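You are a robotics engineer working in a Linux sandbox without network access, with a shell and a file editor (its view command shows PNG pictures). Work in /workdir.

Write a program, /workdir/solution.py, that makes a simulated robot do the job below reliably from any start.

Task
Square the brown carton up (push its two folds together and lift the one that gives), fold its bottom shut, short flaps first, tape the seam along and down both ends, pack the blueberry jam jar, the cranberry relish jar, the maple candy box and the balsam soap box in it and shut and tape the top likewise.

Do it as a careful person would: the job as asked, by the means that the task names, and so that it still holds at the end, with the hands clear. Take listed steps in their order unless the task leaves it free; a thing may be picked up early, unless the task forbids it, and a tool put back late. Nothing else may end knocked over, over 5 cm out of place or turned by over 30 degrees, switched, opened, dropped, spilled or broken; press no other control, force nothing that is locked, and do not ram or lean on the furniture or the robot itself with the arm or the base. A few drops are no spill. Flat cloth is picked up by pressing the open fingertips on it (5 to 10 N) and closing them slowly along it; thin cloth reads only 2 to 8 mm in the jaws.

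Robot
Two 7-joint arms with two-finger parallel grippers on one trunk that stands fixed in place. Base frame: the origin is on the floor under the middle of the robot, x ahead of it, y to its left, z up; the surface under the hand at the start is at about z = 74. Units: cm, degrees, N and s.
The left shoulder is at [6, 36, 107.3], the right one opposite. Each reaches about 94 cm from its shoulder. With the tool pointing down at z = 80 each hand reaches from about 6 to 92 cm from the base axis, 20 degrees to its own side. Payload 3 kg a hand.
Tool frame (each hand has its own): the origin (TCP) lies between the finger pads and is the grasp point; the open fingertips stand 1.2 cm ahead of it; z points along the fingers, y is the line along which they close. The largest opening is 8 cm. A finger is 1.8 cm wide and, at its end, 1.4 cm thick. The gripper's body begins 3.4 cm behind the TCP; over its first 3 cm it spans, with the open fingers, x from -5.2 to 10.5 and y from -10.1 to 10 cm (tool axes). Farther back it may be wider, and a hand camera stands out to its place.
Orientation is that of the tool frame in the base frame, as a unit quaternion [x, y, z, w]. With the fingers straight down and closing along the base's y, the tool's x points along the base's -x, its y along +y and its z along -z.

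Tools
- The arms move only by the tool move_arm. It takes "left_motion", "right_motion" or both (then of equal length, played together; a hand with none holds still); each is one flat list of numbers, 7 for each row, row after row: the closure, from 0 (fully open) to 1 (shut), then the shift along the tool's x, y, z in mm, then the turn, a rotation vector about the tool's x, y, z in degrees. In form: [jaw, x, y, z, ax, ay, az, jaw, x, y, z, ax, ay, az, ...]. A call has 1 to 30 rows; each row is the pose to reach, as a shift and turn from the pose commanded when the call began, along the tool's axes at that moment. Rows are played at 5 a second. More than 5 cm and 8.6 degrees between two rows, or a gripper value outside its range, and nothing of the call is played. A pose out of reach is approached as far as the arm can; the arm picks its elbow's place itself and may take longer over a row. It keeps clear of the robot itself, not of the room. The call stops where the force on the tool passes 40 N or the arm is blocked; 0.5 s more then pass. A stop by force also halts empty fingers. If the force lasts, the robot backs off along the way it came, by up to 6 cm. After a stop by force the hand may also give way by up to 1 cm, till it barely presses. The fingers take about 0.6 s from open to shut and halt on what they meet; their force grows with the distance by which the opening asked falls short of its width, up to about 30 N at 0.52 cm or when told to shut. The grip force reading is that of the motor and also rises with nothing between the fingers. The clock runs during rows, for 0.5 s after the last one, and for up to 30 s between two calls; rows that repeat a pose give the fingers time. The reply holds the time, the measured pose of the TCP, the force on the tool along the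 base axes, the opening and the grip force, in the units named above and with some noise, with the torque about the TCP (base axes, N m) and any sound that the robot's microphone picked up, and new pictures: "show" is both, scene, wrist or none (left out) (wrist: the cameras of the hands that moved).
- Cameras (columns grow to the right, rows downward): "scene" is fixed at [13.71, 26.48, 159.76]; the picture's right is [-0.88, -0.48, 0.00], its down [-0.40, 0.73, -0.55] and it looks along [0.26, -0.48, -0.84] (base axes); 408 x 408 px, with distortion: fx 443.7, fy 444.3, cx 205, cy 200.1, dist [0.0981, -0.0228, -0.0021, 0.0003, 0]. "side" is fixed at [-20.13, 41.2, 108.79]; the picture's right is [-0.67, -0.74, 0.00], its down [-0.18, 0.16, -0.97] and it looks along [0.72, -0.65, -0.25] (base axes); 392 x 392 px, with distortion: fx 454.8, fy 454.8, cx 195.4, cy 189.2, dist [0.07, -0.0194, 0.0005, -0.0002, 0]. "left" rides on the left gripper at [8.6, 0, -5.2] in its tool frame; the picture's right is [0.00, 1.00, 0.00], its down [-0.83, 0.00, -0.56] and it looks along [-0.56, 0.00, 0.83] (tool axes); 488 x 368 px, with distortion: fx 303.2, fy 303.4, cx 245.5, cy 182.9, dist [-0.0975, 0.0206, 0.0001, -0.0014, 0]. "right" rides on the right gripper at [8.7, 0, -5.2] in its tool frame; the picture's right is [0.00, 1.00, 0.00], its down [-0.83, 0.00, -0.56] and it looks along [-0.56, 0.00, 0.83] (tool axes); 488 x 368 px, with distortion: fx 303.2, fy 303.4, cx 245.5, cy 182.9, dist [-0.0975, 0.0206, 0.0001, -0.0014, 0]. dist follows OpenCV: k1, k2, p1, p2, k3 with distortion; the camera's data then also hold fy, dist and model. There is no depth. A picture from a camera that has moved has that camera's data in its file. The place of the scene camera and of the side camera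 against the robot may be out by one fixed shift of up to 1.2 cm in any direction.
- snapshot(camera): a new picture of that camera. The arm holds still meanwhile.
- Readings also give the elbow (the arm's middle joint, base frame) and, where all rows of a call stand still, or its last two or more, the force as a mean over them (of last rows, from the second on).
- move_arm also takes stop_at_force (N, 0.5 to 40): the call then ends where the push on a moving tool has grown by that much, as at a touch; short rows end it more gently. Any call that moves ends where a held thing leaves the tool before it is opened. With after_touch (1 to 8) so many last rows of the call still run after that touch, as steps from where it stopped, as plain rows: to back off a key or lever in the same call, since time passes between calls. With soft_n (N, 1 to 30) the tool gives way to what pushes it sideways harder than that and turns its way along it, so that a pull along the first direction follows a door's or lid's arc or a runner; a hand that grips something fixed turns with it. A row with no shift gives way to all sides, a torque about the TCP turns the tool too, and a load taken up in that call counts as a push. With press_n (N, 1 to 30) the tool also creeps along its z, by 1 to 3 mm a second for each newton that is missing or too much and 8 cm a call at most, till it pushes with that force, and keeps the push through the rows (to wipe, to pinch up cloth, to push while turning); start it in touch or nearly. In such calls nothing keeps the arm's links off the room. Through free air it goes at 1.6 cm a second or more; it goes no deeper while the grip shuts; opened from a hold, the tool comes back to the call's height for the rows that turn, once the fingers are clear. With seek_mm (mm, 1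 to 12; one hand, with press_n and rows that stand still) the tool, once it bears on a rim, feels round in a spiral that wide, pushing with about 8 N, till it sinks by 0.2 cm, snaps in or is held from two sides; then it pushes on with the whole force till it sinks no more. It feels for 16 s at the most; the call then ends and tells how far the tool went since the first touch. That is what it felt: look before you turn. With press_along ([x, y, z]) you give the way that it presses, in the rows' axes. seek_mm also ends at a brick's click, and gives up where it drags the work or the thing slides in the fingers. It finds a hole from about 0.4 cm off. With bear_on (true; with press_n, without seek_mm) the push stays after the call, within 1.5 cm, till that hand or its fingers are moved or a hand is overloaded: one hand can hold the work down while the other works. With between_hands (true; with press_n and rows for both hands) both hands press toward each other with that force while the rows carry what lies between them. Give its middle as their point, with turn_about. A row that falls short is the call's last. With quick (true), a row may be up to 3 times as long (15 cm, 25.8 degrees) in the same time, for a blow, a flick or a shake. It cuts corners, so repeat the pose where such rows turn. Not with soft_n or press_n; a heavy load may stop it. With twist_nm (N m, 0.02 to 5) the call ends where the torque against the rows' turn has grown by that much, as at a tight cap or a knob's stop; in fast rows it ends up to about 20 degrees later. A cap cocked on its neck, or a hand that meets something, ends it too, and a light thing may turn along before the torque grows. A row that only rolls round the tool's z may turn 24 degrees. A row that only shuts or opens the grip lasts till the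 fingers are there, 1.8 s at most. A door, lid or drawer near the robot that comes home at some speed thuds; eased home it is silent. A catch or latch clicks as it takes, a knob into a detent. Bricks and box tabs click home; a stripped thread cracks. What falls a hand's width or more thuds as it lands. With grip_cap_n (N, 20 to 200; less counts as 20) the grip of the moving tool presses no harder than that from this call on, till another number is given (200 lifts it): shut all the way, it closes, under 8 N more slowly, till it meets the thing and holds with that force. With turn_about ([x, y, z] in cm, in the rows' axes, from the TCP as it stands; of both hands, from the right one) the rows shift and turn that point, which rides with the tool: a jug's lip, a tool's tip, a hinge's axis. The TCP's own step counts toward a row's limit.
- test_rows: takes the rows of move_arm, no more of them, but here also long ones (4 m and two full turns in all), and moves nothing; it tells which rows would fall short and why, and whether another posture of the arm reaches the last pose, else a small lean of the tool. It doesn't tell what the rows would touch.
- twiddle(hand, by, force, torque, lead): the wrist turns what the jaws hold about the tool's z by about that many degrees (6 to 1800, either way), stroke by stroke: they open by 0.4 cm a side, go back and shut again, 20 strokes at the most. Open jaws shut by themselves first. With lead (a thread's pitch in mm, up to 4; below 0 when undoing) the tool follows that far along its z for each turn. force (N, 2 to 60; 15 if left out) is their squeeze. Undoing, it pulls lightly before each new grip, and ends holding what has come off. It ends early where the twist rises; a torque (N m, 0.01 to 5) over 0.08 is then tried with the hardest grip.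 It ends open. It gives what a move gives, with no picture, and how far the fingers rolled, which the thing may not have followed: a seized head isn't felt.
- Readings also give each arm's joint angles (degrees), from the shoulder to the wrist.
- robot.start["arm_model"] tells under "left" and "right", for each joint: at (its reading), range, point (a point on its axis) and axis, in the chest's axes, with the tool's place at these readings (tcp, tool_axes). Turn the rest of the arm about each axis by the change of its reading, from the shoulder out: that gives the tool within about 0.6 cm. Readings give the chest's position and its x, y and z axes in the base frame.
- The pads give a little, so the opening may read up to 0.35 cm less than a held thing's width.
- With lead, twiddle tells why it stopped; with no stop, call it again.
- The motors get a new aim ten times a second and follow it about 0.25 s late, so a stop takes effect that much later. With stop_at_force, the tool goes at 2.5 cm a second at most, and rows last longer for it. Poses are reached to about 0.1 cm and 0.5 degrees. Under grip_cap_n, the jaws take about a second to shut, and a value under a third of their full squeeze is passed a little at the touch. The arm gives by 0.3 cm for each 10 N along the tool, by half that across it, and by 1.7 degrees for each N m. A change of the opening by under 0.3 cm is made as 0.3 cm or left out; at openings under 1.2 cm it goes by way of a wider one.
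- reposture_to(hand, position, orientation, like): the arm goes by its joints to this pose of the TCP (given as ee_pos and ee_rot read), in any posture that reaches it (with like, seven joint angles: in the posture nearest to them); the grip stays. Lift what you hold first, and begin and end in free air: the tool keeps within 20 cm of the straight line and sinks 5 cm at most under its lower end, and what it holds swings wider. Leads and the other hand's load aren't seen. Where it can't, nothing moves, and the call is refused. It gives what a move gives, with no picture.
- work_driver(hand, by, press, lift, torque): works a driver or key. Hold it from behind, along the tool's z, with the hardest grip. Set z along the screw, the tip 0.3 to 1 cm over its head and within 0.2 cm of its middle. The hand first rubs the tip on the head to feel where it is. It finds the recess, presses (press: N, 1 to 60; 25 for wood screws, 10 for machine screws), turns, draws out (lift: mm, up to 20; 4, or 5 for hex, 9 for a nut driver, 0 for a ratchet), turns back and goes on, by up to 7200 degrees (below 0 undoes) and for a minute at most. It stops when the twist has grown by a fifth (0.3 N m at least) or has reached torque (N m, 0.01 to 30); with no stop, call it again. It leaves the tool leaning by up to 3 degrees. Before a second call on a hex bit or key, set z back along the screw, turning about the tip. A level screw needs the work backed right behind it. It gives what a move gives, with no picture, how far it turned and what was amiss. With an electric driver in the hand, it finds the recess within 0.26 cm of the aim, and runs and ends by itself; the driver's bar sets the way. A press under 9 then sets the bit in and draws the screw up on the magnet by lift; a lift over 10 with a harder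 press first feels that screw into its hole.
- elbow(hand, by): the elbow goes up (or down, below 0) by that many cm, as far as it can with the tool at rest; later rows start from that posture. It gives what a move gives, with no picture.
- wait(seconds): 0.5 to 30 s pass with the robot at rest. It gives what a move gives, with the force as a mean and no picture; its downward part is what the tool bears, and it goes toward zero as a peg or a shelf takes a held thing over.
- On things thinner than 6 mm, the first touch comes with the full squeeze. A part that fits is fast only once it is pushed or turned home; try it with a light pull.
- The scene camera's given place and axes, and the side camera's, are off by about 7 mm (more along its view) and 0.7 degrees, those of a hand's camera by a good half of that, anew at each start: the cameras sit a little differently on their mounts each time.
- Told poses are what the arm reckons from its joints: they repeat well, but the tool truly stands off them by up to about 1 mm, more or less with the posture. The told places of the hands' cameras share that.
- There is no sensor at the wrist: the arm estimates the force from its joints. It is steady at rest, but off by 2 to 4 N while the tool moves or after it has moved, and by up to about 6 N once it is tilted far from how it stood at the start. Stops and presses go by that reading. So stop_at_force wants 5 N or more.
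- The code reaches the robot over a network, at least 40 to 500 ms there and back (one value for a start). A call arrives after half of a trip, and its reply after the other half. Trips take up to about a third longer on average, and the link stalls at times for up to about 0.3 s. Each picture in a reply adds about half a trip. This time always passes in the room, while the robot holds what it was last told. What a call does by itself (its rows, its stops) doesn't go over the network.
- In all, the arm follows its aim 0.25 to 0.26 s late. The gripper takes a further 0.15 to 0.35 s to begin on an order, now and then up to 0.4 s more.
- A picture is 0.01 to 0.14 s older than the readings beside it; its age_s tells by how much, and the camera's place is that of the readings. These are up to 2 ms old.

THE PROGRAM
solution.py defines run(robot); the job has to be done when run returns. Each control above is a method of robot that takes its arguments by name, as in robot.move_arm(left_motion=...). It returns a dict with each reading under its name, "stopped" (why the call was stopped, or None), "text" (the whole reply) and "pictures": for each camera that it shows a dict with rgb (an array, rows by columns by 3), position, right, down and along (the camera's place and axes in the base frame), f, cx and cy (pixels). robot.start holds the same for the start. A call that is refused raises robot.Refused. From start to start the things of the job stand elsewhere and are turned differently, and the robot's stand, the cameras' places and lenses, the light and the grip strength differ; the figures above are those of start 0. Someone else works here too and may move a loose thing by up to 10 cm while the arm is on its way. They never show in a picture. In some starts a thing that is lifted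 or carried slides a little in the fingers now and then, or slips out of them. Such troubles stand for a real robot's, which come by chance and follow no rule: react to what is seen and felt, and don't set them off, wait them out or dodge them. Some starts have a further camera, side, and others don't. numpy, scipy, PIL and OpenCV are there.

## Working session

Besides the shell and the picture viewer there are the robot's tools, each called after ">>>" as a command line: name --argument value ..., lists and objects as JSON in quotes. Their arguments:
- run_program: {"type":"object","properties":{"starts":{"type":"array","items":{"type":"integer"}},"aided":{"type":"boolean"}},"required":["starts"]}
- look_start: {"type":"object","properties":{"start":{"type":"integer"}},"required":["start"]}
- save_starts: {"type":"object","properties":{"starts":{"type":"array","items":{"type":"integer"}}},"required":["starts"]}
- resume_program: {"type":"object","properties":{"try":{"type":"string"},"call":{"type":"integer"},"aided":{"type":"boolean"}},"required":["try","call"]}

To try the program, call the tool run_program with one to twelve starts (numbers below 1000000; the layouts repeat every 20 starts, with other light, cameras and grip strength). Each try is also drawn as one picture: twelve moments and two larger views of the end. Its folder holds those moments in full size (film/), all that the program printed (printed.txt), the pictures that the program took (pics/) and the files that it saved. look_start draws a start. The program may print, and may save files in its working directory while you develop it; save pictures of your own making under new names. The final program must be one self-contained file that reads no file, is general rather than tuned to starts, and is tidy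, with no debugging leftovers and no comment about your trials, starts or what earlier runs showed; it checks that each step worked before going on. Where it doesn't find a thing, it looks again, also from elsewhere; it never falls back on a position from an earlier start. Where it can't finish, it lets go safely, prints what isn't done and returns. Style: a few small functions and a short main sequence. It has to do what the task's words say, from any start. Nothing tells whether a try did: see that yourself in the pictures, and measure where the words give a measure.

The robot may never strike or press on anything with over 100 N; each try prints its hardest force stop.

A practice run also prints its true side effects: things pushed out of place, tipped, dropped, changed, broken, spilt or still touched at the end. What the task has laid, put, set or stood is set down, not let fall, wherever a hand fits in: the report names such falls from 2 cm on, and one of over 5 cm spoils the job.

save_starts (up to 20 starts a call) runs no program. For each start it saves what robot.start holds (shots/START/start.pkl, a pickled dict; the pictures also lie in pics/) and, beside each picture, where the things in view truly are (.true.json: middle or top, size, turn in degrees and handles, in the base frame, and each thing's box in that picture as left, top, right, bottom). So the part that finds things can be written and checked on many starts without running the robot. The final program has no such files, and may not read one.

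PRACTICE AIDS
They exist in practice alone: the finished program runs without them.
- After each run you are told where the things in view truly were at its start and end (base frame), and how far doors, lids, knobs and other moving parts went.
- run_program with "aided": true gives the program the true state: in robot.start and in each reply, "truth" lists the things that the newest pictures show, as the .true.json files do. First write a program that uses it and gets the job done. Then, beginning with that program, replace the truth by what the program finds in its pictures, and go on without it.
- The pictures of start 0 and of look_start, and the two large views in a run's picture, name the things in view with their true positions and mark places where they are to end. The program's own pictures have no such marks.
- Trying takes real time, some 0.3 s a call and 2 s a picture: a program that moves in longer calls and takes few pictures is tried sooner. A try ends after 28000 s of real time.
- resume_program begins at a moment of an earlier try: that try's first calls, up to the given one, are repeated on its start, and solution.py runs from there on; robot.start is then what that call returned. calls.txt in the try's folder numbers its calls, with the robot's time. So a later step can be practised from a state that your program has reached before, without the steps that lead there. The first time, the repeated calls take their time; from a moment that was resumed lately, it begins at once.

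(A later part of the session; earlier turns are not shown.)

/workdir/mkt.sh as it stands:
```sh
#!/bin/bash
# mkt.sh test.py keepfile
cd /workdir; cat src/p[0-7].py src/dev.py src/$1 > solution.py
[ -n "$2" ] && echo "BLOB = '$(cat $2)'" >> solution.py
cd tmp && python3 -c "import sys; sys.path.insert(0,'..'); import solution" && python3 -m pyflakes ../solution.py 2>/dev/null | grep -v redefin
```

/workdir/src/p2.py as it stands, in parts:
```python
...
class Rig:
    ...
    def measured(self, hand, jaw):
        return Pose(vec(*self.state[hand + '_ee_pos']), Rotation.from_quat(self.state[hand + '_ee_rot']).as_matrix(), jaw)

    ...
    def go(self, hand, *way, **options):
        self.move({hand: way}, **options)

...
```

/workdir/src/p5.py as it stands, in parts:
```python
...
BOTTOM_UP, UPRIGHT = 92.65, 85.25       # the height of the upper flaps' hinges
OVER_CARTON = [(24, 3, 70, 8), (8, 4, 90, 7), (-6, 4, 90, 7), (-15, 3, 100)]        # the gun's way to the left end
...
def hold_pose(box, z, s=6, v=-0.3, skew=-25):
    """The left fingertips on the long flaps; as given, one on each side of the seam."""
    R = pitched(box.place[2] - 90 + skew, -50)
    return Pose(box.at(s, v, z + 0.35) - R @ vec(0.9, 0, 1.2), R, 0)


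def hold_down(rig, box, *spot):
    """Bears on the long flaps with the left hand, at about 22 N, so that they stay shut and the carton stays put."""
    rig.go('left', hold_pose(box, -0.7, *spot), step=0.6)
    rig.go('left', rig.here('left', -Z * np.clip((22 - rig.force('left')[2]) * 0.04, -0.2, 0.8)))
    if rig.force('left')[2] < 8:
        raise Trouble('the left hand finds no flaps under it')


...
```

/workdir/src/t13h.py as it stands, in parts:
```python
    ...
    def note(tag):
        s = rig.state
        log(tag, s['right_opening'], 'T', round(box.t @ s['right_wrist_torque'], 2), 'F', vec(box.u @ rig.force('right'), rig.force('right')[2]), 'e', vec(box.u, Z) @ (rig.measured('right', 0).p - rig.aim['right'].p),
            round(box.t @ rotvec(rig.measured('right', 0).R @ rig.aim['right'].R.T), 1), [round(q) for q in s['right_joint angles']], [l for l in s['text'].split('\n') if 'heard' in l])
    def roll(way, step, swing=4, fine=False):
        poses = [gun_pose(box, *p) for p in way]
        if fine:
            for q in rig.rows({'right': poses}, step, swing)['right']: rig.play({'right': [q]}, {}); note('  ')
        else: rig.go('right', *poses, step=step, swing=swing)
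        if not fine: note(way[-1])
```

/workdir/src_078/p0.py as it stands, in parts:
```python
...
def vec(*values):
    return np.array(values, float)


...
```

```bash
cd /workdir; cat src/dev.py; cat src/p7.py; cat src/t13h.py; cat src/t13.py | tail -30; ls runs | tail -30; cat tools_w.py
```

```text
# ---- dev hooks
import pickle, base64, zlib, traceback
np.set_printoptions(precision=2, suppress=True, linewidth=200)
VERBOSE = False; SC = []; REL = [None, None]; TRUTH = {}; CALLS = [0]; RIG = []; LOG = open('log.txt', 'w')
def log(*a): print(*a, file=LOG, flush=True)
class Spy:
    def __init__(s, r): s.r = r; s.start = r.start; s.Refused = r.Refused; s.note(r.start)
    def note(s, x):
        for t in x.get('truth') or []: TRUTH[t['name']] = t
    def __getattr__(s, n):
        def f(**kw):
            x = getattr(s.r, n)(**kw); CALLS[0] += 1; s.note(x)
            ex = [l for l in x['text'].split('\n') if not l.startswith(('time','left_','right_','chest','left joints','right joints','pictures','stops so far','stopped in'))] if n != 'snapshot' else []
            if x.get('stopped'): ex.append(x['stopped'].split(';')[0])
            if ex: log(f'  !{CALLS[0]} {n} in', [q.name for q in traceback.extract_stack()[:-1] if q.name not in ('g', 'f', 'play', 'attempt', 'move', 'go', 'both', 'again')][-2:], ' / '.join(ex).replace('approached as far as the arm can', '')[:230])
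            for h in HANDS if n == 'move_arm' else ():
                if h + '_motion' in kw:
                    q = np.array(x[h + '_joint angles']); lo, hi = np.array(s.start['arm_model'][h]['range']).T; m = np.minimum(q - lo, hi - q)
                    if m.min() < 4: log(f'      lim {CALLS[0]}', h, f'j{m.argmin() + 1}={q[m.argmin()]:.0f}', [f.name for f in traceback.extract_stack()[:-1] if f.name not in ('g', 'f', 'play', 'attempt', 'move', 'go', 'both', 'again', 'carry', 'follow')][-1])
            if SC and SC[0].held and n != 'snapshot':
                name = SC[0].held; h = THINGS[name].hand; t = truth_of(name)
                if t:
                    R = Rotation.from_quat(x[h + '_ee_rot']).as_matrix(); rel = R.T @ (vec(*t[0]) - x[h + '_ee_pos'])
                    if VERBOSE or REL[0] != name or norm(rel - REL[1]) > 0.3:
                        log(f"    ~{CALLS[0]} t={x['time']:.1f} {name[:9]} rel {rel} z {x[h + '_ee_pos'][2]:.0f} tilt {t[2]} o {x[h + '_opening']} g {x[h + '_gripper_force']} F {vec(*x[h + '_contact_force'])} T {R.T @ x[h + '_wrist_torque']}"); REL[:] = name, rel
            return x
        return f
def say(tag=''):
    g = RIG[0]; l = g.state
    log(f"#{CALLS[0]} {tag} t={l['time']:.0f}", *[f"| {h[0]} {g.measured(h,0).p.round(1)} F{g.force(h).round(0)} o{l[h+'_opening']:.1f} {[round(v) for v in l[h+'_joint angles']]}" for h in HANDS])
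def carton():
    o = [''.join(w[:2] for w in n.replace('brown carton ', '').replace(' flap', '').split()) + f"={t['now']:.0f}" for n, t in TRUTH.items() if 'now' in t and abs(t['now']) > 2.5 and n not in ('brown carton left wall', 'brown carton right wall')]
    t = TRUTH.get('brown carton'); i = TRUTH.get('brown carton inside')
    return ' '.join(sorted(o)) + f" tilt {t and t['tilt']} {i and (i['top'], i['yaw'])}"
def spy(name, after):
    f = globals()[name]
    def g(*a, **k):
        r = f(*a, **k); after(r, *a); return r
    globals()[name] = g
def truth_of(name):
    t = TRUTH.get('red tape gun' if name == GUN else name); return t and (t['centre'], t['yaw'], t.get('tilt'))
_fit = fit; LAST = [0]
def fit(*a, **k):
    r = _fit(*a, **k); LAST[0] = r[1]; return r
def peek(rig):
    if TRUTH: rig.robot.snapshot(camera='scene')
    return carton()
def DEV(tag, *a): log('   ', tag, *a)
spy('take', lambda r, rig, sc, n, *a: log(f'#{CALLS[0]} took', n, sc.places[n][:3], truth_of(n), 'o', rig.opening(THINGS[n].hand)))
spy('locate', lambda r, *a: log(f'#{CALLS[0]} locate', r, round(float(LAST[0]), 2), carton()))
spy('view_sheet', lambda r, rig, sc: log(f'#{CALLS[0]} sheet', Frame(sc.carton, 0).at(-7.5, 0)[:2], sc.carton[2].round(1), round(float(LAST[0]), 2), truth_of('brown carton')))
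spy('fold_short', lambda r, rig, *a: log(f'#{CALLS[0]} short', r, peek(rig)))
spy('raise_short', lambda r, rig, *a: log(f'#{CALLS[0]} raised', peek(rig)))
spy('hold_down', lambda r, rig, *a: log(f'#{CALLS[0]} hold', rig.force('left')))
spy('fold_long', lambda r, rig, *a: log(f'#{CALLS[0]} long', r, rig.force('left')))
spy('put_in', lambda r, rig, sc, n: (peek(rig), log(f'#{CALLS[0]} packed', n, truth_of(n))))
_wait = Rig.wait
def wait(rig, seconds):
    _wait(rig, seconds)
    if seconds > 15: log(f'#{CALLS[0]} dwell', ' '.join(w for w in peek(rig).split() if w[:2] in ('le', 'ri')), rig.force('left'), rig.force('right'))
Rig.wait = wait
def keep(tag, scene):
    rig = RIG[0]; log(f"#{CALLS[0]} KEEP {tag} t={rig.state['time']:.0f}")
    d = dict(calls=CALLS[0], aim={h: tuple(a) for h, a in rig.aim.items()}, gains=rig.gains, offset=rig.offset, scene=dict(vars(scene), grasp=None), step=tag)
    open(f'keep_{tag}.txt', 'w').write(base64.b64encode(zlib.compress(pickle.dumps(d))).decode())
BLOB = None
def run(robot):
    rig, scene, first = Rig(Spy(robot)), Scene(), 0; RIG.append(rig); SC.append(scene)
    if BLOB:
        d = pickle.loads(zlib.decompress(base64.b64decode(BLOB))); CALLS[0] = d['calls']; first = d['step'] + 1
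        rig.aim = {h: Pose(*a) for h, a in d['aim'].items()}; rig.gains = d['gains']; rig.offset = d['offset']; scene.__dict__.update(d['scene'])
    if first == 7: find_box(rig, scene, UPRIGHT, SPREAD, good=0.3)
    for number, step in list(enumerate(STEPS.values()))[first:]:
        try:
            step(rig, scene); keep(number, scene)
            if number == 0: log('edge', scene.edge, 'work', scene.work, rig.offset)
        except Trouble as why:
            log('STOP', why, [f'{q.name}:{q.lineno}' for q in traceback.extract_tb(why.__traceback__)]); say('END'); print('STOP', number, str(why)[:150])
            let_go(rig, scene); return
    print('DONE')


# ---------------------------------------------------------------- the job

STEPS = {'find the things': look_round,
         'square the carton up': square_up,
         'stand it bottom up': stand_up,
         'make its corners square': true_up,
         'shut and tape its bottom': seal_bottom,
         'turn it over': turn_over,
         'open its top': open_top,
         'pack the goods': pack,
         'shut and tape its top': seal_top,
         'put the tape gun back': put_gun_back}


def let_go(rig, scene):
    """Puts back what is held and takes the hands clear."""
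    with suppress(Trouble):
        if scene.held:
            hand = THINGS[scene.held].hand
            carry(rig, scene, Pose(at_height(rig.aim[hand].p, max(rig.aim[hand].p[2] + 8, 103))), step=1)
            lay_down(rig, scene, scene.places[scene.held], 26)
    if scene.held:
        rig.attempt({THINGS[scene.held].hand: [rig.here(THINGS[scene.held].hand, -Z * 35)]}, step=0.5, stop_at_force=8)
    rig.attempt({h: [Pose(jaw=0)] * 4 + [rig.here(h, Z * 12)] for h in HANDS})
    with suppress(Trouble):
        rig.rest(*HANDS)


def run(robot):
    rig, scene = Rig(robot), Scene()
    for number, step in enumerate(STEPS.values()):
        try:
            step(rig, scene)
        except Trouble as why:
            print(f'Stopped: {why}. Not done: {", ".join(list(STEPS)[number:])}.')
            let_go(rig, scene)
            return
    print('The carton is packed and taped at its bottom and top.')

def run(robot):
    rig, scene = Rig(Spy(robot)), Scene(); RIG.append(rig)
    d = pickle.loads(zlib.decompress(base64.b64decode(BLOB))); CALLS[0] = 0
    rig.gains = d['gains']; rig.offset = d['offset']; scene.__dict__.update(d['scene'])
    box = Frame(PLACE, HEIGHT); rig.aim['right'] = gun_pose(box, -15, 3, 100)
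    def note(tag):
        s = rig.state
        log(tag, s['right_opening'], 'T', round(box.t @ s['right_wrist_torque'], 2), 'F', vec(box.u @ rig.force('right'), rig.force('right')[2]), 'e', vec(box.u, Z) @ (rig.measured('right', 0).p - rig.aim['right'].p),
            round(box.t @ rotvec(rig.measured('right', 0).R @ rig.aim['right'].R.T), 1), [round(q) for q in s['right_joint angles']], [l for l in s['text'].split('\n') if 'heard' in l])
    def roll(way, step, swing=4, fine=False):
        poses = [gun_pose(box, *p) for p in way]
        if fine:
            for q in rig.rows({'right': poses}, step, swing)['right']: rig.play({'right': [q]}, {}); note('  ')
        else: rig.go('right', *poses, step=step, swing=swing)
        if not fine: note(way[-1])

def run(robot):
    rig, scene = Rig(Spy(robot)), Scene(); RIG.append(rig)
    d = pickle.loads(zlib.decompress(base64.b64decode(BLOB))); CALLS[0] = 0
    rig.gains = d['gains']; rig.offset = d['offset']; scene.__dict__.update(d['scene'])
    box = Frame(PLACE, HEIGHT); rig.aim['right'] = gun_pose(box, -15, 3, 100)
    def note(tag):
        s = rig.state
        log(tag, s['right_opening'], 'T', round(box.t @ s['right_wrist_torque'], 2), 'F', vec(box.u @ rig.force('right'), rig.force('right')[2]), 'e', vec(box.u, Z) @ (rig.measured('right', 0).p - rig.aim['right'].p),
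            round(box.t @ rotvec(rig.measured('right', 0).R @ rig.aim['right'].R.T), 1), [round(q) for q in s['right_joint angles']], [l for l in s['text'].split('\n') if 'heard' in l])
    def roll(way, step, swing=4, fine=False):
        poses = [gun_pose(box, *p) for p in way]
        if fine:
            for q in rig.rows({'right': poses}, step, swing)['right']: rig.play({'right': [q]}, {}); note('  ')
        else: rig.go('right', *poses, step=step, swing=swing)
    for slope, s0, step in ((115, -14.5, 1.4), (115, -13.5, 0.4), (115, -15, 3.2), (125, -13.5, 0.4), (125, -14.5, 1.4), (100, -14.5, 1.4), (115, -14.5, 0.9), (115, -14.5, 1.4), (100, -15, 3.2), (135, -13.5, 0.4)):
        roll([(-14.5, -1, 108), (s0, -5.1, slope)], 1.5)
        roll([(-11.85, -5.1, slope)] * 3, step); note((slope, s0, step))
        roll([(-11.45, -3.7, slope - 1)], 0.6); note('      ')
        roll([(-17, -3, 112), (-16, 4, 100), (-10, 4, 70)], 1.5); roll([(-10, 0.55, 70)], 0.5); roll([(-10, 6, 70), (-15, 6, 100), (-15, 3, 100)], 1.5)
PLACE, HEIGHT = vec(42.37, -24.9, -107.15, 0), BOTTOM_UP
074_start104
075_start200
075_start203
075_start208
075_start209
075_start211
075_start216
075_start217
075_start226
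076_start211
077_start211
078_start211
079_start226
079_start301
079_start302
079_start305
079_start307
079_start310
079_start312
079_start313
080_start226
081_start120
081_start226
081_start304
081_start312
081_start313
081_start314
081_start315
081_start319
082_start120
import sys,glob,re,numpy as np
for f in sorted(glob.glob(f'runs/{sys.argv[1]}*/log.txt')):
    loc=None; row=None
    for l in open(f):
        m=re.search(r'locate \[([^\]]*)\] ([\d.]+).*\(\[([^\]]*)\], (-?[\d.]+)',l)
        if m:
            p=np.array(m[1].split(),float); t=np.array(m[3].split(','),float); u=np.array([np.cos(np.radians(p[2])),np.sin(np.radians(p[2]))])
            loc=f'es={(p[:2]-t[:2])@u:+.2f} sc={m[2]}'
        m=re.search(r'roll \((.*?)\) ([\d.]+) ([\d.]+) T (\S+) F \[(.*?)\]',l)
        if m:
            k=m[1]
            if k.startswith('-13.5'): row=[f[14:17],loc]
            if k.startswith(('-13.5','-11.85','-10.7,','11.4','10, ')): row.append(f'| {m[2]} T{m[4]} F{float(m[5].split()[0]):.1f}')
            if k.startswith('20,'): print(*row)
        if 'contrast' in l:
            c=np.array(l.split('[')[1].split(']')[0].split(),float)
            if c.min()<0.12: print('     ',l.strip())
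```

```bash
cd /workdir; cp src/t13h.py src/t14.py; cat >> src/t14.py <<'E'
    def fine(way, step):
        for p in way: roll([p], step)
    rig.aim['left'] = rig.measured('left', 0)
    roll([(-14.5, -1, 108), (-13.5, -5.1, 115)], 1.5)
    roll([(-11.85, -5.1, 115)] * 3, 0.4)
    fine([(-11.45, -3.7, 114), (-11.05, -2.2, 107), (-10.7, -0.8, 96)], 0.6)
    fine([(-10.45, 0, 85), (-10.3, 0.6, 76), (-10.2, 1.1, 70), (-10.1, 1.5, 70),
          (-9.8, 1.5, 70), (-9.5, 0.55, 70), (-8.8, 0.5, 72)], 0.45)
    rig.go('left', hold_pose(box, 2), hold_pose(box, 2, 2, -5.8, -12), step=1.5); note('left up')
    hold_down(rig, box, 2, -5.8, -12); note('left down')
    fine([(-5, 0.4, 66), (0, 0.4, 66), (5, 0.4, 66), (10.6, 0.4, 66)], 0.8)
    fine([(11.4, 0.9, 68), (12.3, 0.9, 68), (12.9, 0.4, 68), (12.9, -0.3, 66), (11.5, -0.8, 62), (11.4, -0.8, 32)], 0.75)
    fine([(10.6, -0.6, 28), (10, -0.4, 25), (10, -4.5, 25)], 0.5)
    fine([(15, -4.5, 25), (20, -4, 35)], 0.8)
    roll(OVER_CARTON[:1], 2.5)
PLACE, HEIGHT = vec(41.02, -23.25, -112.41, 0), UPRIGHT
E
./mkt.sh t14.py runs/081_start315/keep_7.txt; grep -n "heard\|roll\|hold\|KEEP" runs/081_start315/log.txt | sed -n 1,70p | cut -c1-170
```

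```text
1:#17 KEEP 0 t=26
10:#73 KEEP 1 t=164
12:#86 KEEP 2 t=194
14:#96 KEEP 3 t=215
17:#118 hold [ 2.8 -2.  18. ]
23:    roll (-15, 3, 100) 2.21 27.6 T -0.4 F [ 0.29 -3.6 ] e [ 0.11 -0.09]
25:    roll (-13.5, -5.1, 115) 2.21 27.6 T -0.21 F [-1.2 -2.9] e [ 0.04 -0.03]
26:    roll (-11.85, -5.1, 115) 2.24 28.6 T 0.46 F [-6.98 -1.7 ] e [-0.09  0.01]
27:    roll (-10.7, -0.8, 96) 2.31 28.3 T 0.45 F [-7.37 -4.2 ] e [-0.09  0.01]
28:    roll (-8.8, 0.5, 72) 2.21 27.9 T -0.19 F [-1.39  6.5 ] e [0.   0.24]
29:      lim 139 left j7=117 hold_down
30:      lim 140 left j7=117 hold_down
31:#140 hold [ 1.7 -1.2 21. ]
32:    roll (10.6, 0.4, 66) 2.21 27.9 T 0.13 F [-1.48  6.6 ] e [0.01 0.3 ]
33:    roll (11.4, -0.8, 32) 2.26 27.7 T -0.95 F [ 2.59 -1.2 ] e [0.07 0.02]
35:    roll (10, -4.5, 25) 2.39 28.2 T -1.43 F [ 6.01 -1.6 ] e [0.18 0.1 ]
36:  !144 move_arm in ['roll', 'carry'] heard: snap
37:    roll (20, -4, 35) 2.39 27.7 T -0.53 F [-1.1 -4.3] e [-0.01  0.12]
38:    roll (24, 3, 70, 8) 2.29 28.0 T -0.53 F [-0.12 -2.8 ] e [-0.03  0.04]
45:#161 KEEP 4 t=386
48:#181 KEEP 5 t=437
50:#196 KEEP 6 t=473
74:#274 KEEP 7 t=659
79:      lim 300 left j7=119 hold_down
80:      lim 301 left j7=119 hold_down
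81:#301 hold [ 3.1 -0.5 19. ]
87:    roll (-15, 3, 100) 2.21 28.3 T -0.25 F [-0.09 -4.1 ] e [0.1  0.23]
89:    roll (-13.5, -5.1, 115) 2.21 28.1 T -0.26 F [-1.35 -2.4 ] e [0.11 0.28]
90:    roll (-11.85, -5.1, 115) 2.21 27.7 T 0.18 F [-5.45 -4.5 ] e [-0.08  0.34]
92:    roll (-10.7, -0.8, 96) 2.29 28.4 T 0.66 F [-7.03 -4.6 ] e [-0.1   0.31]
93:    roll (-8.8, 0.5, 72) 2.21 27.7 T -0.23 F [0.26 3.1 ] e [0.03 0.27]
96:      lim 322 left j7=119 hold_down
97:      lim 323 left j7=119 hold_down
98:#323 hold [ 1.8 -2.3 21. ]
99:    roll (10.6, 0.4, 66) 2.21 27.4 T -0.03 F [-2.02  4.5 ] e [0.1  0.31]
101:    roll (11.4, -0.8, 32) 2.31 27.9 T -0.78 F [ 0.54 -1.5 ] e [0.14 0.04]
103:    roll (10, -4.5, 25) 2.5 28.0 T -1.42 F [ 6.  -1.8] e [0.27 0.08]
104:  !327 move_arm in ['roll', 'carry'] heard: snap
105:    roll (20, -4, 35) 2.52 28.3 T -0.68 F [ 0.25 -3.9 ] e [0.05 0.06]
107:    roll (24, 3, 70, 8) 2.29 27.9 T -0.52 F [ 0.36 -5.7 ] e [0.14 0.07]
115:      lim 352 left j7=115 hold_down
116:#353 hold [ 2.1 -1.6 19.8]
122:    roll (-15, 3, 100) 2.21 28.1 T -0.23 F [ 1.39 -3.3 ] e [-0.    0.01]
124:    roll (-13.5, -5.1, 115) 2.21 28.4 T -0.19 F [ 0.69 -2.9 ] e [0.03 0.02]
125:    roll (-11.85, -5.1, 115) 2.21 27.8 T 0.41 F [-6.25 -4.5 ] e [-0.13  0.12]
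127:    roll (-10.7, -0.8, 96) 2.31 28.0 T 0.54 F [-5.55 -3.8 ] e [-0.17  0.1 ]
129:    roll (-8.8, 0.5, 72) 2.21 28.0 T -0.06 F [-0.18  4.  ] e [-0.    0.31]
131:      lim 374 left j7=119 hold_down
132:      lim 375 left j7=119 hold_down
133:#375 hold [ 2.6 -1.9 22.4]
134:    roll (10.6, 0.4, 66) 2.21 28.0 T 0.11 F [-2.79  6.6 ] e [-0.07  0.32]
136:    roll (11.4, -0.8, 32) 2.29 28.0 T -0.92 F [ 1.94 -1.8 ] e [0.04 0.1 ]
138:    roll (10, -4.5, 25) 2.5 28.3 T -1.42 F [ 5.85 -1.6 ] e [0.25 0.11]
139:  !379 move_arm in ['roll', 'carry'] heard: snap
140:    roll (20, -4, 35) 2.5 27.9 T -0.58 F [ 0.51 -4.3 ] e [-0.06  0.04]
142:    roll (24, 3, 70, 8) 2.31 28.0 T -0.47 F [ 0.1 -4. ] e [-0.05  0.11]
150:      lim 404 left j7=116 hold_down
151:      lim 405 left j7=115 hold_down
152:#405 hold [ 1.7 -1.6 20.5]
158:    roll (-15, 3, 100) 2.21 28.0 T -0.42 F [ 0.59 -3.6 ] e [-0.07  0.07]
160:    roll (-13.5, -5.1, 115) 2.21 28.0 T -0.36 F [-1.33 -3.  ] e [-0.11  0.13]
161:    roll (-11.85, -5.1, 115) 2.21 28.0 T 0.3 F [-4.74 -2.5 ] e [-0.19  0.13]
163:    roll (-10.7, -0.8, 96) 2.29 27.6 T 0.68 F [-5.95 -4.4 ] e [-0.28  0.13]
165:    roll (-8.8, 0.5, 72) 2.21 27.9 T -0.4 F [ 0.53 -1.7 ] e [-0.02  0.05]
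167:      lim 426 left j7=119 hold_down
168:      lim 427 left j7=119 hold_down
169:#427 hold [ 0.2 -1.6 20.5]
170:    roll (10.6, 0.4, 66) 2.21 28.1 T -0.19 F [-0.23  5.2 ] e [0.03 0.1 ]
172:    roll (11.4, -0.8, 32) 2.29 27.8 T -0.77 F [ 1.72 -3.7 ] e [-0.06 -0.18]
174:    roll (10, -4.5, 25) 2.47 27.9 T -1.42 F [ 6.59 -2.6 ] e [ 0.12 -0.13]
```

>>> resume_program --try "081_start315" --call 316 --aided true

```text
start 315: the program ran to its end; ended at 835 s after 31 calls; force stops 0; side effects: gift carton back top is still touched; gift gun is still touched; picture: runs/083_start315/film.png
truly, at the start (base frame, cm): blueberry jam jar middle [56.4, 11.4, 76.8], turned -106.0 degrees; brown carton inside top [43.6, -16.7, 81.8], turned -69.0 degrees; cranberry relish jar middle [52.5, 21.4, 76.8], turned 79.0 degrees; maple candy box middle [42.3, 9.9, 75.5], turned -136.0 degrees; balsam soap box middle [40.4, 23.8, 75.5], turned 1.0 degrees; brown carton left wall middle [47.0, -11.6, 74.8], turned to 2.0 degrees (shut 90.0, open 0.0); brown carton back wall middle [53.6, -28.9, 75.1], turned to 178.0 degrees (shut 90.0, open 0.0); brown carton left bottom flap middle [38.6, -14.8, 74.8], turned to 0.0 degrees (shut 90.0, open 0.0); brown carton front bottom flap middle [39.5, -18.3, 74.2], turned to 0.0 degrees (shut 90.0, open 0.0); brown carton back bottom flap middle [44.9, -32.3, 75.1], turned to 0.0 degrees (shut 90.0, open 0.0); brown carton left top flap middle [55.4, -8.4, 74.8], turned to 0.0 degrees (shut 90.0, open 0.0); brown carton front top flap middle [57.0, -11.5, 74.2], turned to 0.0 degrees (shut 90.0, open 0.0); brown carton back top flap middle [62.4, -25.5, 75.1], turned to 0.0 degrees (shut 90.0, open 0.0); brown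 carton right wall middle [54.9, -32.2, 74.4], turned to 2.0 degrees (shut 90.0, open 0.0); brown carton right bottom flap middle [46.5, -35.4, 74.4], turned to -0.0 degrees (shut 90.0, open 0.0); brown carton right top flap middle [63.3, -29.0, 74.4], turned to -0.0 degrees (shut 90.0, open 0.0)
truly, at the end (base frame, cm): brown carton middle [48.4, -27.0, 79.7], turned -113.0 degrees; blueberry jam jar middle [37.9, -22.4, 77.1], turned -4.0 degrees; brown carton inside top [41.4, -24.0, 74.8], turned -113.0 degrees; cranberry relish jar middle [44.6, -25.0, 77.1], turned -8.0 degrees; maple candy box middle [37.0, -28.6, 76.2], turned -19.0 degrees; balsam soap box middle [43.2, -16.9, 76.2], turned -28.0 degrees; brown carton back top flap middle [38.0, -21.9, 85.3], turned to 90.4 degrees (shut 90.0, open 0.0); red tape gun middle [39.2, -48.9, 103.4], turned 64.0 degrees; brown carton back wall middle [34.5, -20.5, 79.7], turned to 87.8 degrees (shut 90.0, open 0.0); brown carton right top flap middle [38.7, -30.6, 84.7], turned to 93.9 degrees (shut 90.0, open 0.0); brown carton front top flap middle [44.9, -25.5, 85.3], turned to 90.3 degrees (shut 90.0, open 0.0); brown carton left top flap middle [44.2, -16.9, 84.8], turned to 92.0 degrees (shut 90.0, open 0.0); brown carton back bottom flap middle [38.0, -21.9, 74.2], turned to 90.0 degrees (shut 90.0, open 0.0); brown carton right wall middle [37.1, -34.0, 79.7], turned to 92.2 degrees (shut 90.0, open 0.0); brown carton right bottom flap middle [38.8, -30.6, 74.5], turned to 89.7 degrees (shut 90.0, open 0.0); brown carton left wall middle [45.8, -13.4, 79.7], turned to 92.2 degrees (shut 90.0, open 0.0)
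truly, parts that move: brown carton left wall turns from 90 (shut) to 0 (open) degrees: 2 at the start, 2 to 135 on the way, 92.2 at the end; brown carton back wall turns from 90 (shut) to 0 (open) degrees: 178 at the start, 45 to 178 on the way, 87.8 at the end; brown carton left bottom flap turns from 90 (shut) to 0 (open) degrees: 0 at the start, -0.3 to 158.2 on the way, 89.7 at the end; brown carton front bottom flap turns from 90 (shut) to 0 (open) degrees: 0 at the start, 0 to 90.4 on the way, 90 at the end; brown carton back bottom flap turns from 90 (shut) to 0 (open) degrees: 0 at the start, 0 to 90.5 on the way, 90 at the end; brown carton left top flap turns from 90 (shut) to 0 (open) degrees: 0 at the start, -159.3 to 154.3 on the way, 92 at the end; brown carton front top flap turns from 90 (shut) to 0 (open) degrees: 0 at the start, -159.7 to 90.4 on the way, 90.3 at the end; brown carton back top flap turns from 90 (shut) to 0 (open) degrees: 0 at the start, -162.5 to 90.4 on the way, 90.4 at the end
```

```bash
cd /workdir; cat runs/083_start315/log.txt | cut -c1-170; sed -n 86,106p runs/081_start315/log.txt
```

```text
(-13.5, -5.1, 115) 2.21 T -0.18 F [-1.3 -2.8] e [0.01 0.24] 0.5 [0, 52, 33, 78, 27, 111, 73] []
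(-11.85, -5.1, 115) 2.21 T 0.07 F [-4.19 -4.2 ] e [-0.06  0.33] 1.1 [-1, 50, 32, 82, 27, 110, 71] []
  !3 move_arm in ['fine', 'roll'] heard: rip
(-11.45, -3.7, 114) 2.21 T 0.42 F [-5.77 -3.5 ] e [-0.07  0.33] 1.7 [-3, 47, 33, 84, 28, 110, 70] ['heard: rip']
  !4 move_arm in ['fine', 'roll'] heard: rip
(-11.05, -2.2, 107) 2.26 T 0.38 F [-6.49 -3.5 ] e [-0.13  0.34] 1.8 [-7, 41, 34, 90, 29, 110, 62] ['heard: rip']
(-10.7, -0.8, 96) 2.29 T 0.59 F [-6.05 -4.9 ] e [-0.09  0.29] 1.7 [-15, 33, 38, 99, 31, 109, 49] []
  !6 move_arm in ['fine', 'roll'] heard: rip
(-10.45, 0, 85) 2.29 T 0.12 F [-3.82 -2.4 ] e [0.03 0.28] 0.8 [-22, 26, 39, 106, 32, 110, 36] ['heard: rip']
(-10.3, 0.6, 76) 2.21 T -0.45 F [-0.  -4.3] e [0.1 0.2] -0.3 [-26, 22, 40, 111, 33, 111, 25] []
(-10.2, 1.1, 70) 2.21 T -0.33 F [-0.71 -3.6 ] e [0.14 0.18] 0.2 [-29, 19, 40, 114, 34, 112, 17] []
(-10.1, 1.5, 70) 2.21 T -0.42 F [ 0.04 -5.  ] e [0.14 0.24] 0.2 [-29, 19, 40, 114, 34, 112, 17] []
(-9.8, 1.5, 70) 2.21 T -0.44 F [ 0.31 -4.8 ] e [0.14 0.2 ] 0.2 [-30, 18, 40, 114, 34, 112, 17] []
(-9.5, 0.55, 70) 2.21 T -0.5 F [ 0.21 -2.6 ] e [0.07 0.23] 0.3 [-29, 19, 39, 115, 33, 111, 16] []
(-8.8, 0.5, 72) 2.21 T -0.36 F [-0.69  0.  ] e [0.11 0.29] 0.4 [-29, 19, 39, 115, 33, 112, 18] []
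      lim 13 left j7=119 run
left up 2.21 T -0.26 F [0.28 2.4 ] e [0.13 0.29] 0.5 [-29, 19, 39, 115, 33, 112, 18] []
      lim 14 left j7=119 hold_down
      lim 15 left j7=119 hold_down
#15 hold [ 1.8 -1.5 30.2]
left down 2.21 T -0.21 F [0.38 1.2 ] e [0.11 0.29] 0.3 [-29, 19, 39, 115, 33, 112, 18] []
  !16 move_arm in ['fine', 'roll'] heard: rip
(-5, 0.4, 66) 2.21 T -0.02 F [-2.13  3.5 ] e [0.09 0.33] 0.8 [-34, 14, 37, 120, 31, 114, 6] ['heard: rip']
  !17 move_arm in ['fine', 'roll'] heard: rip, rip
(0, 0.4, 66) 2.21 T -0.13 F [-1.19  3.1 ] e [0.1  0.31] 0.9 [-37, 11, 34, 123, 27, 117, 0] ['heard: rip, rip']
  !18 move_arm in ['fine', 'roll'] heard: rip, rip
(5, 0.4, 66) 2.21 T 0.1 F [-1.14  4.8 ] e [0.12 0.34] 0.8 [-40, 8, 32, 125, 22, 119, -5] ['heard: rip, rip']
  !19 move_arm in ['fine', 'roll'] heard: rip
(10.6, 0.4, 66) 2.21 T -0.01 F [-1.13  5.  ] e [0.1 0.3] 0.6 [-43, 6, 28, 127, 16, 122, -11] ['heard: rip']
(11.4, 0.9, 68) 2.21 T -0.51 F [-0.86 -3.9 ] e [0.07 0.16] 0.1 [-43, 6, 28, 126, 15, 122, -8] []
(12.3, 0.9, 68) 2.21 T -0.59 F [-0.84 -3.9 ] e [0.1  0.09] 0.2 [-43, 5, 28, 127, 14, 122, -10] []
(12.9, 0.4, 68) 2.21 T -0.43 F [-0.23 -4.4 ] e [0.13 0.12] 0.2 [-44, 6, 27, 127, 13, 122, -10] []
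(12.9, -0.3, 66) 2.21 T -0.6 F [ 0.  -3.2] e [0.09 0.11] -0.1 [-44, 7, 27, 128, 13, 121, -12] []
  !24 move_arm in ['fine', 'roll'] heard: rip
(11.5, -0.8, 62) 2.26 T -1.23 F [ 2.93 -3.8 ] e [0.23 0.1 ] -1.1 [-44, 8, 27, 128, 13, 120, -15] ['heard: rip']
(11.4, -0.8, 32) 2.34 T -0.96 F [ 1.31 -3.6 ] e [0.08 0.05] -0.5 [-55, 18, 26, 128, 5, 117, -48] []
  !26 move_arm in ['fine', 'roll'] heard: rip
(10.6, -0.6, 28) 2.42 T -1.39 F [ 6.81 -3.3 ] e [0.19 0.1 ] -1.3 [-56, 20, 26, 127, 5, 117, -50] ['heard: rip']
(10, -0.4, 25) 2.52 T -1.53 F [ 7.49 -2.1 ] e [0.24 0.14] -1.6 [-56, 21, 26, 127, 4, 116, -53] []
  !28 move_arm in ['fine', 'roll'] heard: rip, snap, rip
(10, -4.5, 25) 2.52 T -1.52 F [ 6.28 -1.7 ] e [0.25 0.14] -1.6 [-55, 26, 25, 127, 3, 112, -52] ['heard: rip, snap, rip']
(15, -4.5, 25) 2.52 T -0.51 F [-0.19 -3.7 ] e [0.02 0.07] 0.0 [-58, 27, 22, 125, -2, 114, -57] []
  !30 move_arm in ['fine', 'roll'] heard: snap
(20, -4, 35) 2.52 T -0.45 F [-1.01 -3.6 ] e [0.07 0.06] 0.4 [-57, 22, 20, 124, -5, 116, -52] ['heard: snap']
(24, 3, 70, 8) 2.34 T -0.61 F [ 0.08 -4.2 ] e [0.06 0.  ] 0.5 [-45, 17, 20, 108, 0, 132, -15] []
    seat 0.7295614
    roll (-15, 3, 100) 2.21 28.3 T -0.25 F [-0.09 -4.1 ] e [0.1  0.23]
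    seat 0.74455297
    roll (-13.5, -5.1, 115) 2.21 28.1 T -0.26 F [-1.35 -2.4 ] e [0.11 0.28]
    roll (-11.85, -5.1, 115) 2.21 27.7 T 0.18 F [-5.45 -4.5 ] e [-0.08  0.34]
    ~319 t=788.3 tape gun rel [-4.32  2.03  0.95] z 104 tilt 89 o 2.29 g 28.4 F [ 1.7  6.9 -4.6] T [-0.07  0.12 -0.67]
    roll (-10.7, -0.8, 96) 2.29 28.4 T 0.66 F [-7.03 -4.6 ] e [-0.1   0.31]
    roll (-8.8, 0.5, 72) 2.21 27.7 T -0.23 F [0.26 3.1 ] e [0.03 0.27]
      lim 321 left j7=119 lay_tape
    ~321 t=797.1 tape gun rel [-4.36  1.71  0.97] z 105 tilt 90 o 2.21 g 27.7 F [-1.8  0.3  3.5] T [-0.04  0.02  0.28]
      lim 322 left j7=119 hold_down
      lim 323 left j7=119 hold_down
#323 hold [ 1.8 -2.3 21. ]
    roll (10.6, 0.4, 66) 2.21 27.4 T -0.03 F [-2.02  4.5 ] e [0.1  0.31]
    ~325 t=811.6 tape gun rel [-4.54  1.39  0.97] z 98 tilt 90 o 2.31 g 27.9 F [-1.9  0.2 -1.5] T [ 0.17 -0.03  0.76]
    roll (11.4, -0.8, 32) 2.31 27.9 T -0.78 F [ 0.54 -1.5 ] e [0.14 0.04]
    ~326 t=815.0 tape gun rel [-4.81  0.99  0.86] z 92 tilt 91 o 2.5 g 28.0 F [-5.8 -4.1 -1.8] T [0.35 0.18 1.37]
    roll (10, -4.5, 25) 2.5 28.0 T -1.42 F [ 6.  -1.8] e [0.27 0.08]
  !327 move_arm in ['roll', 'carry'] heard: snap
    roll (20, -4, 35) 2.52 28.3 T -0.68 F [ 0.25 -3.9 ] e [0.05 0.06]
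    ~328 t=820.4 tape gun rel [-4.82  1.45  0.98] z 108 tilt 89 o 2.29 g 27.9 F [-2.4  0.6 -5.7] T [-0.15  0.26  0.58]
```

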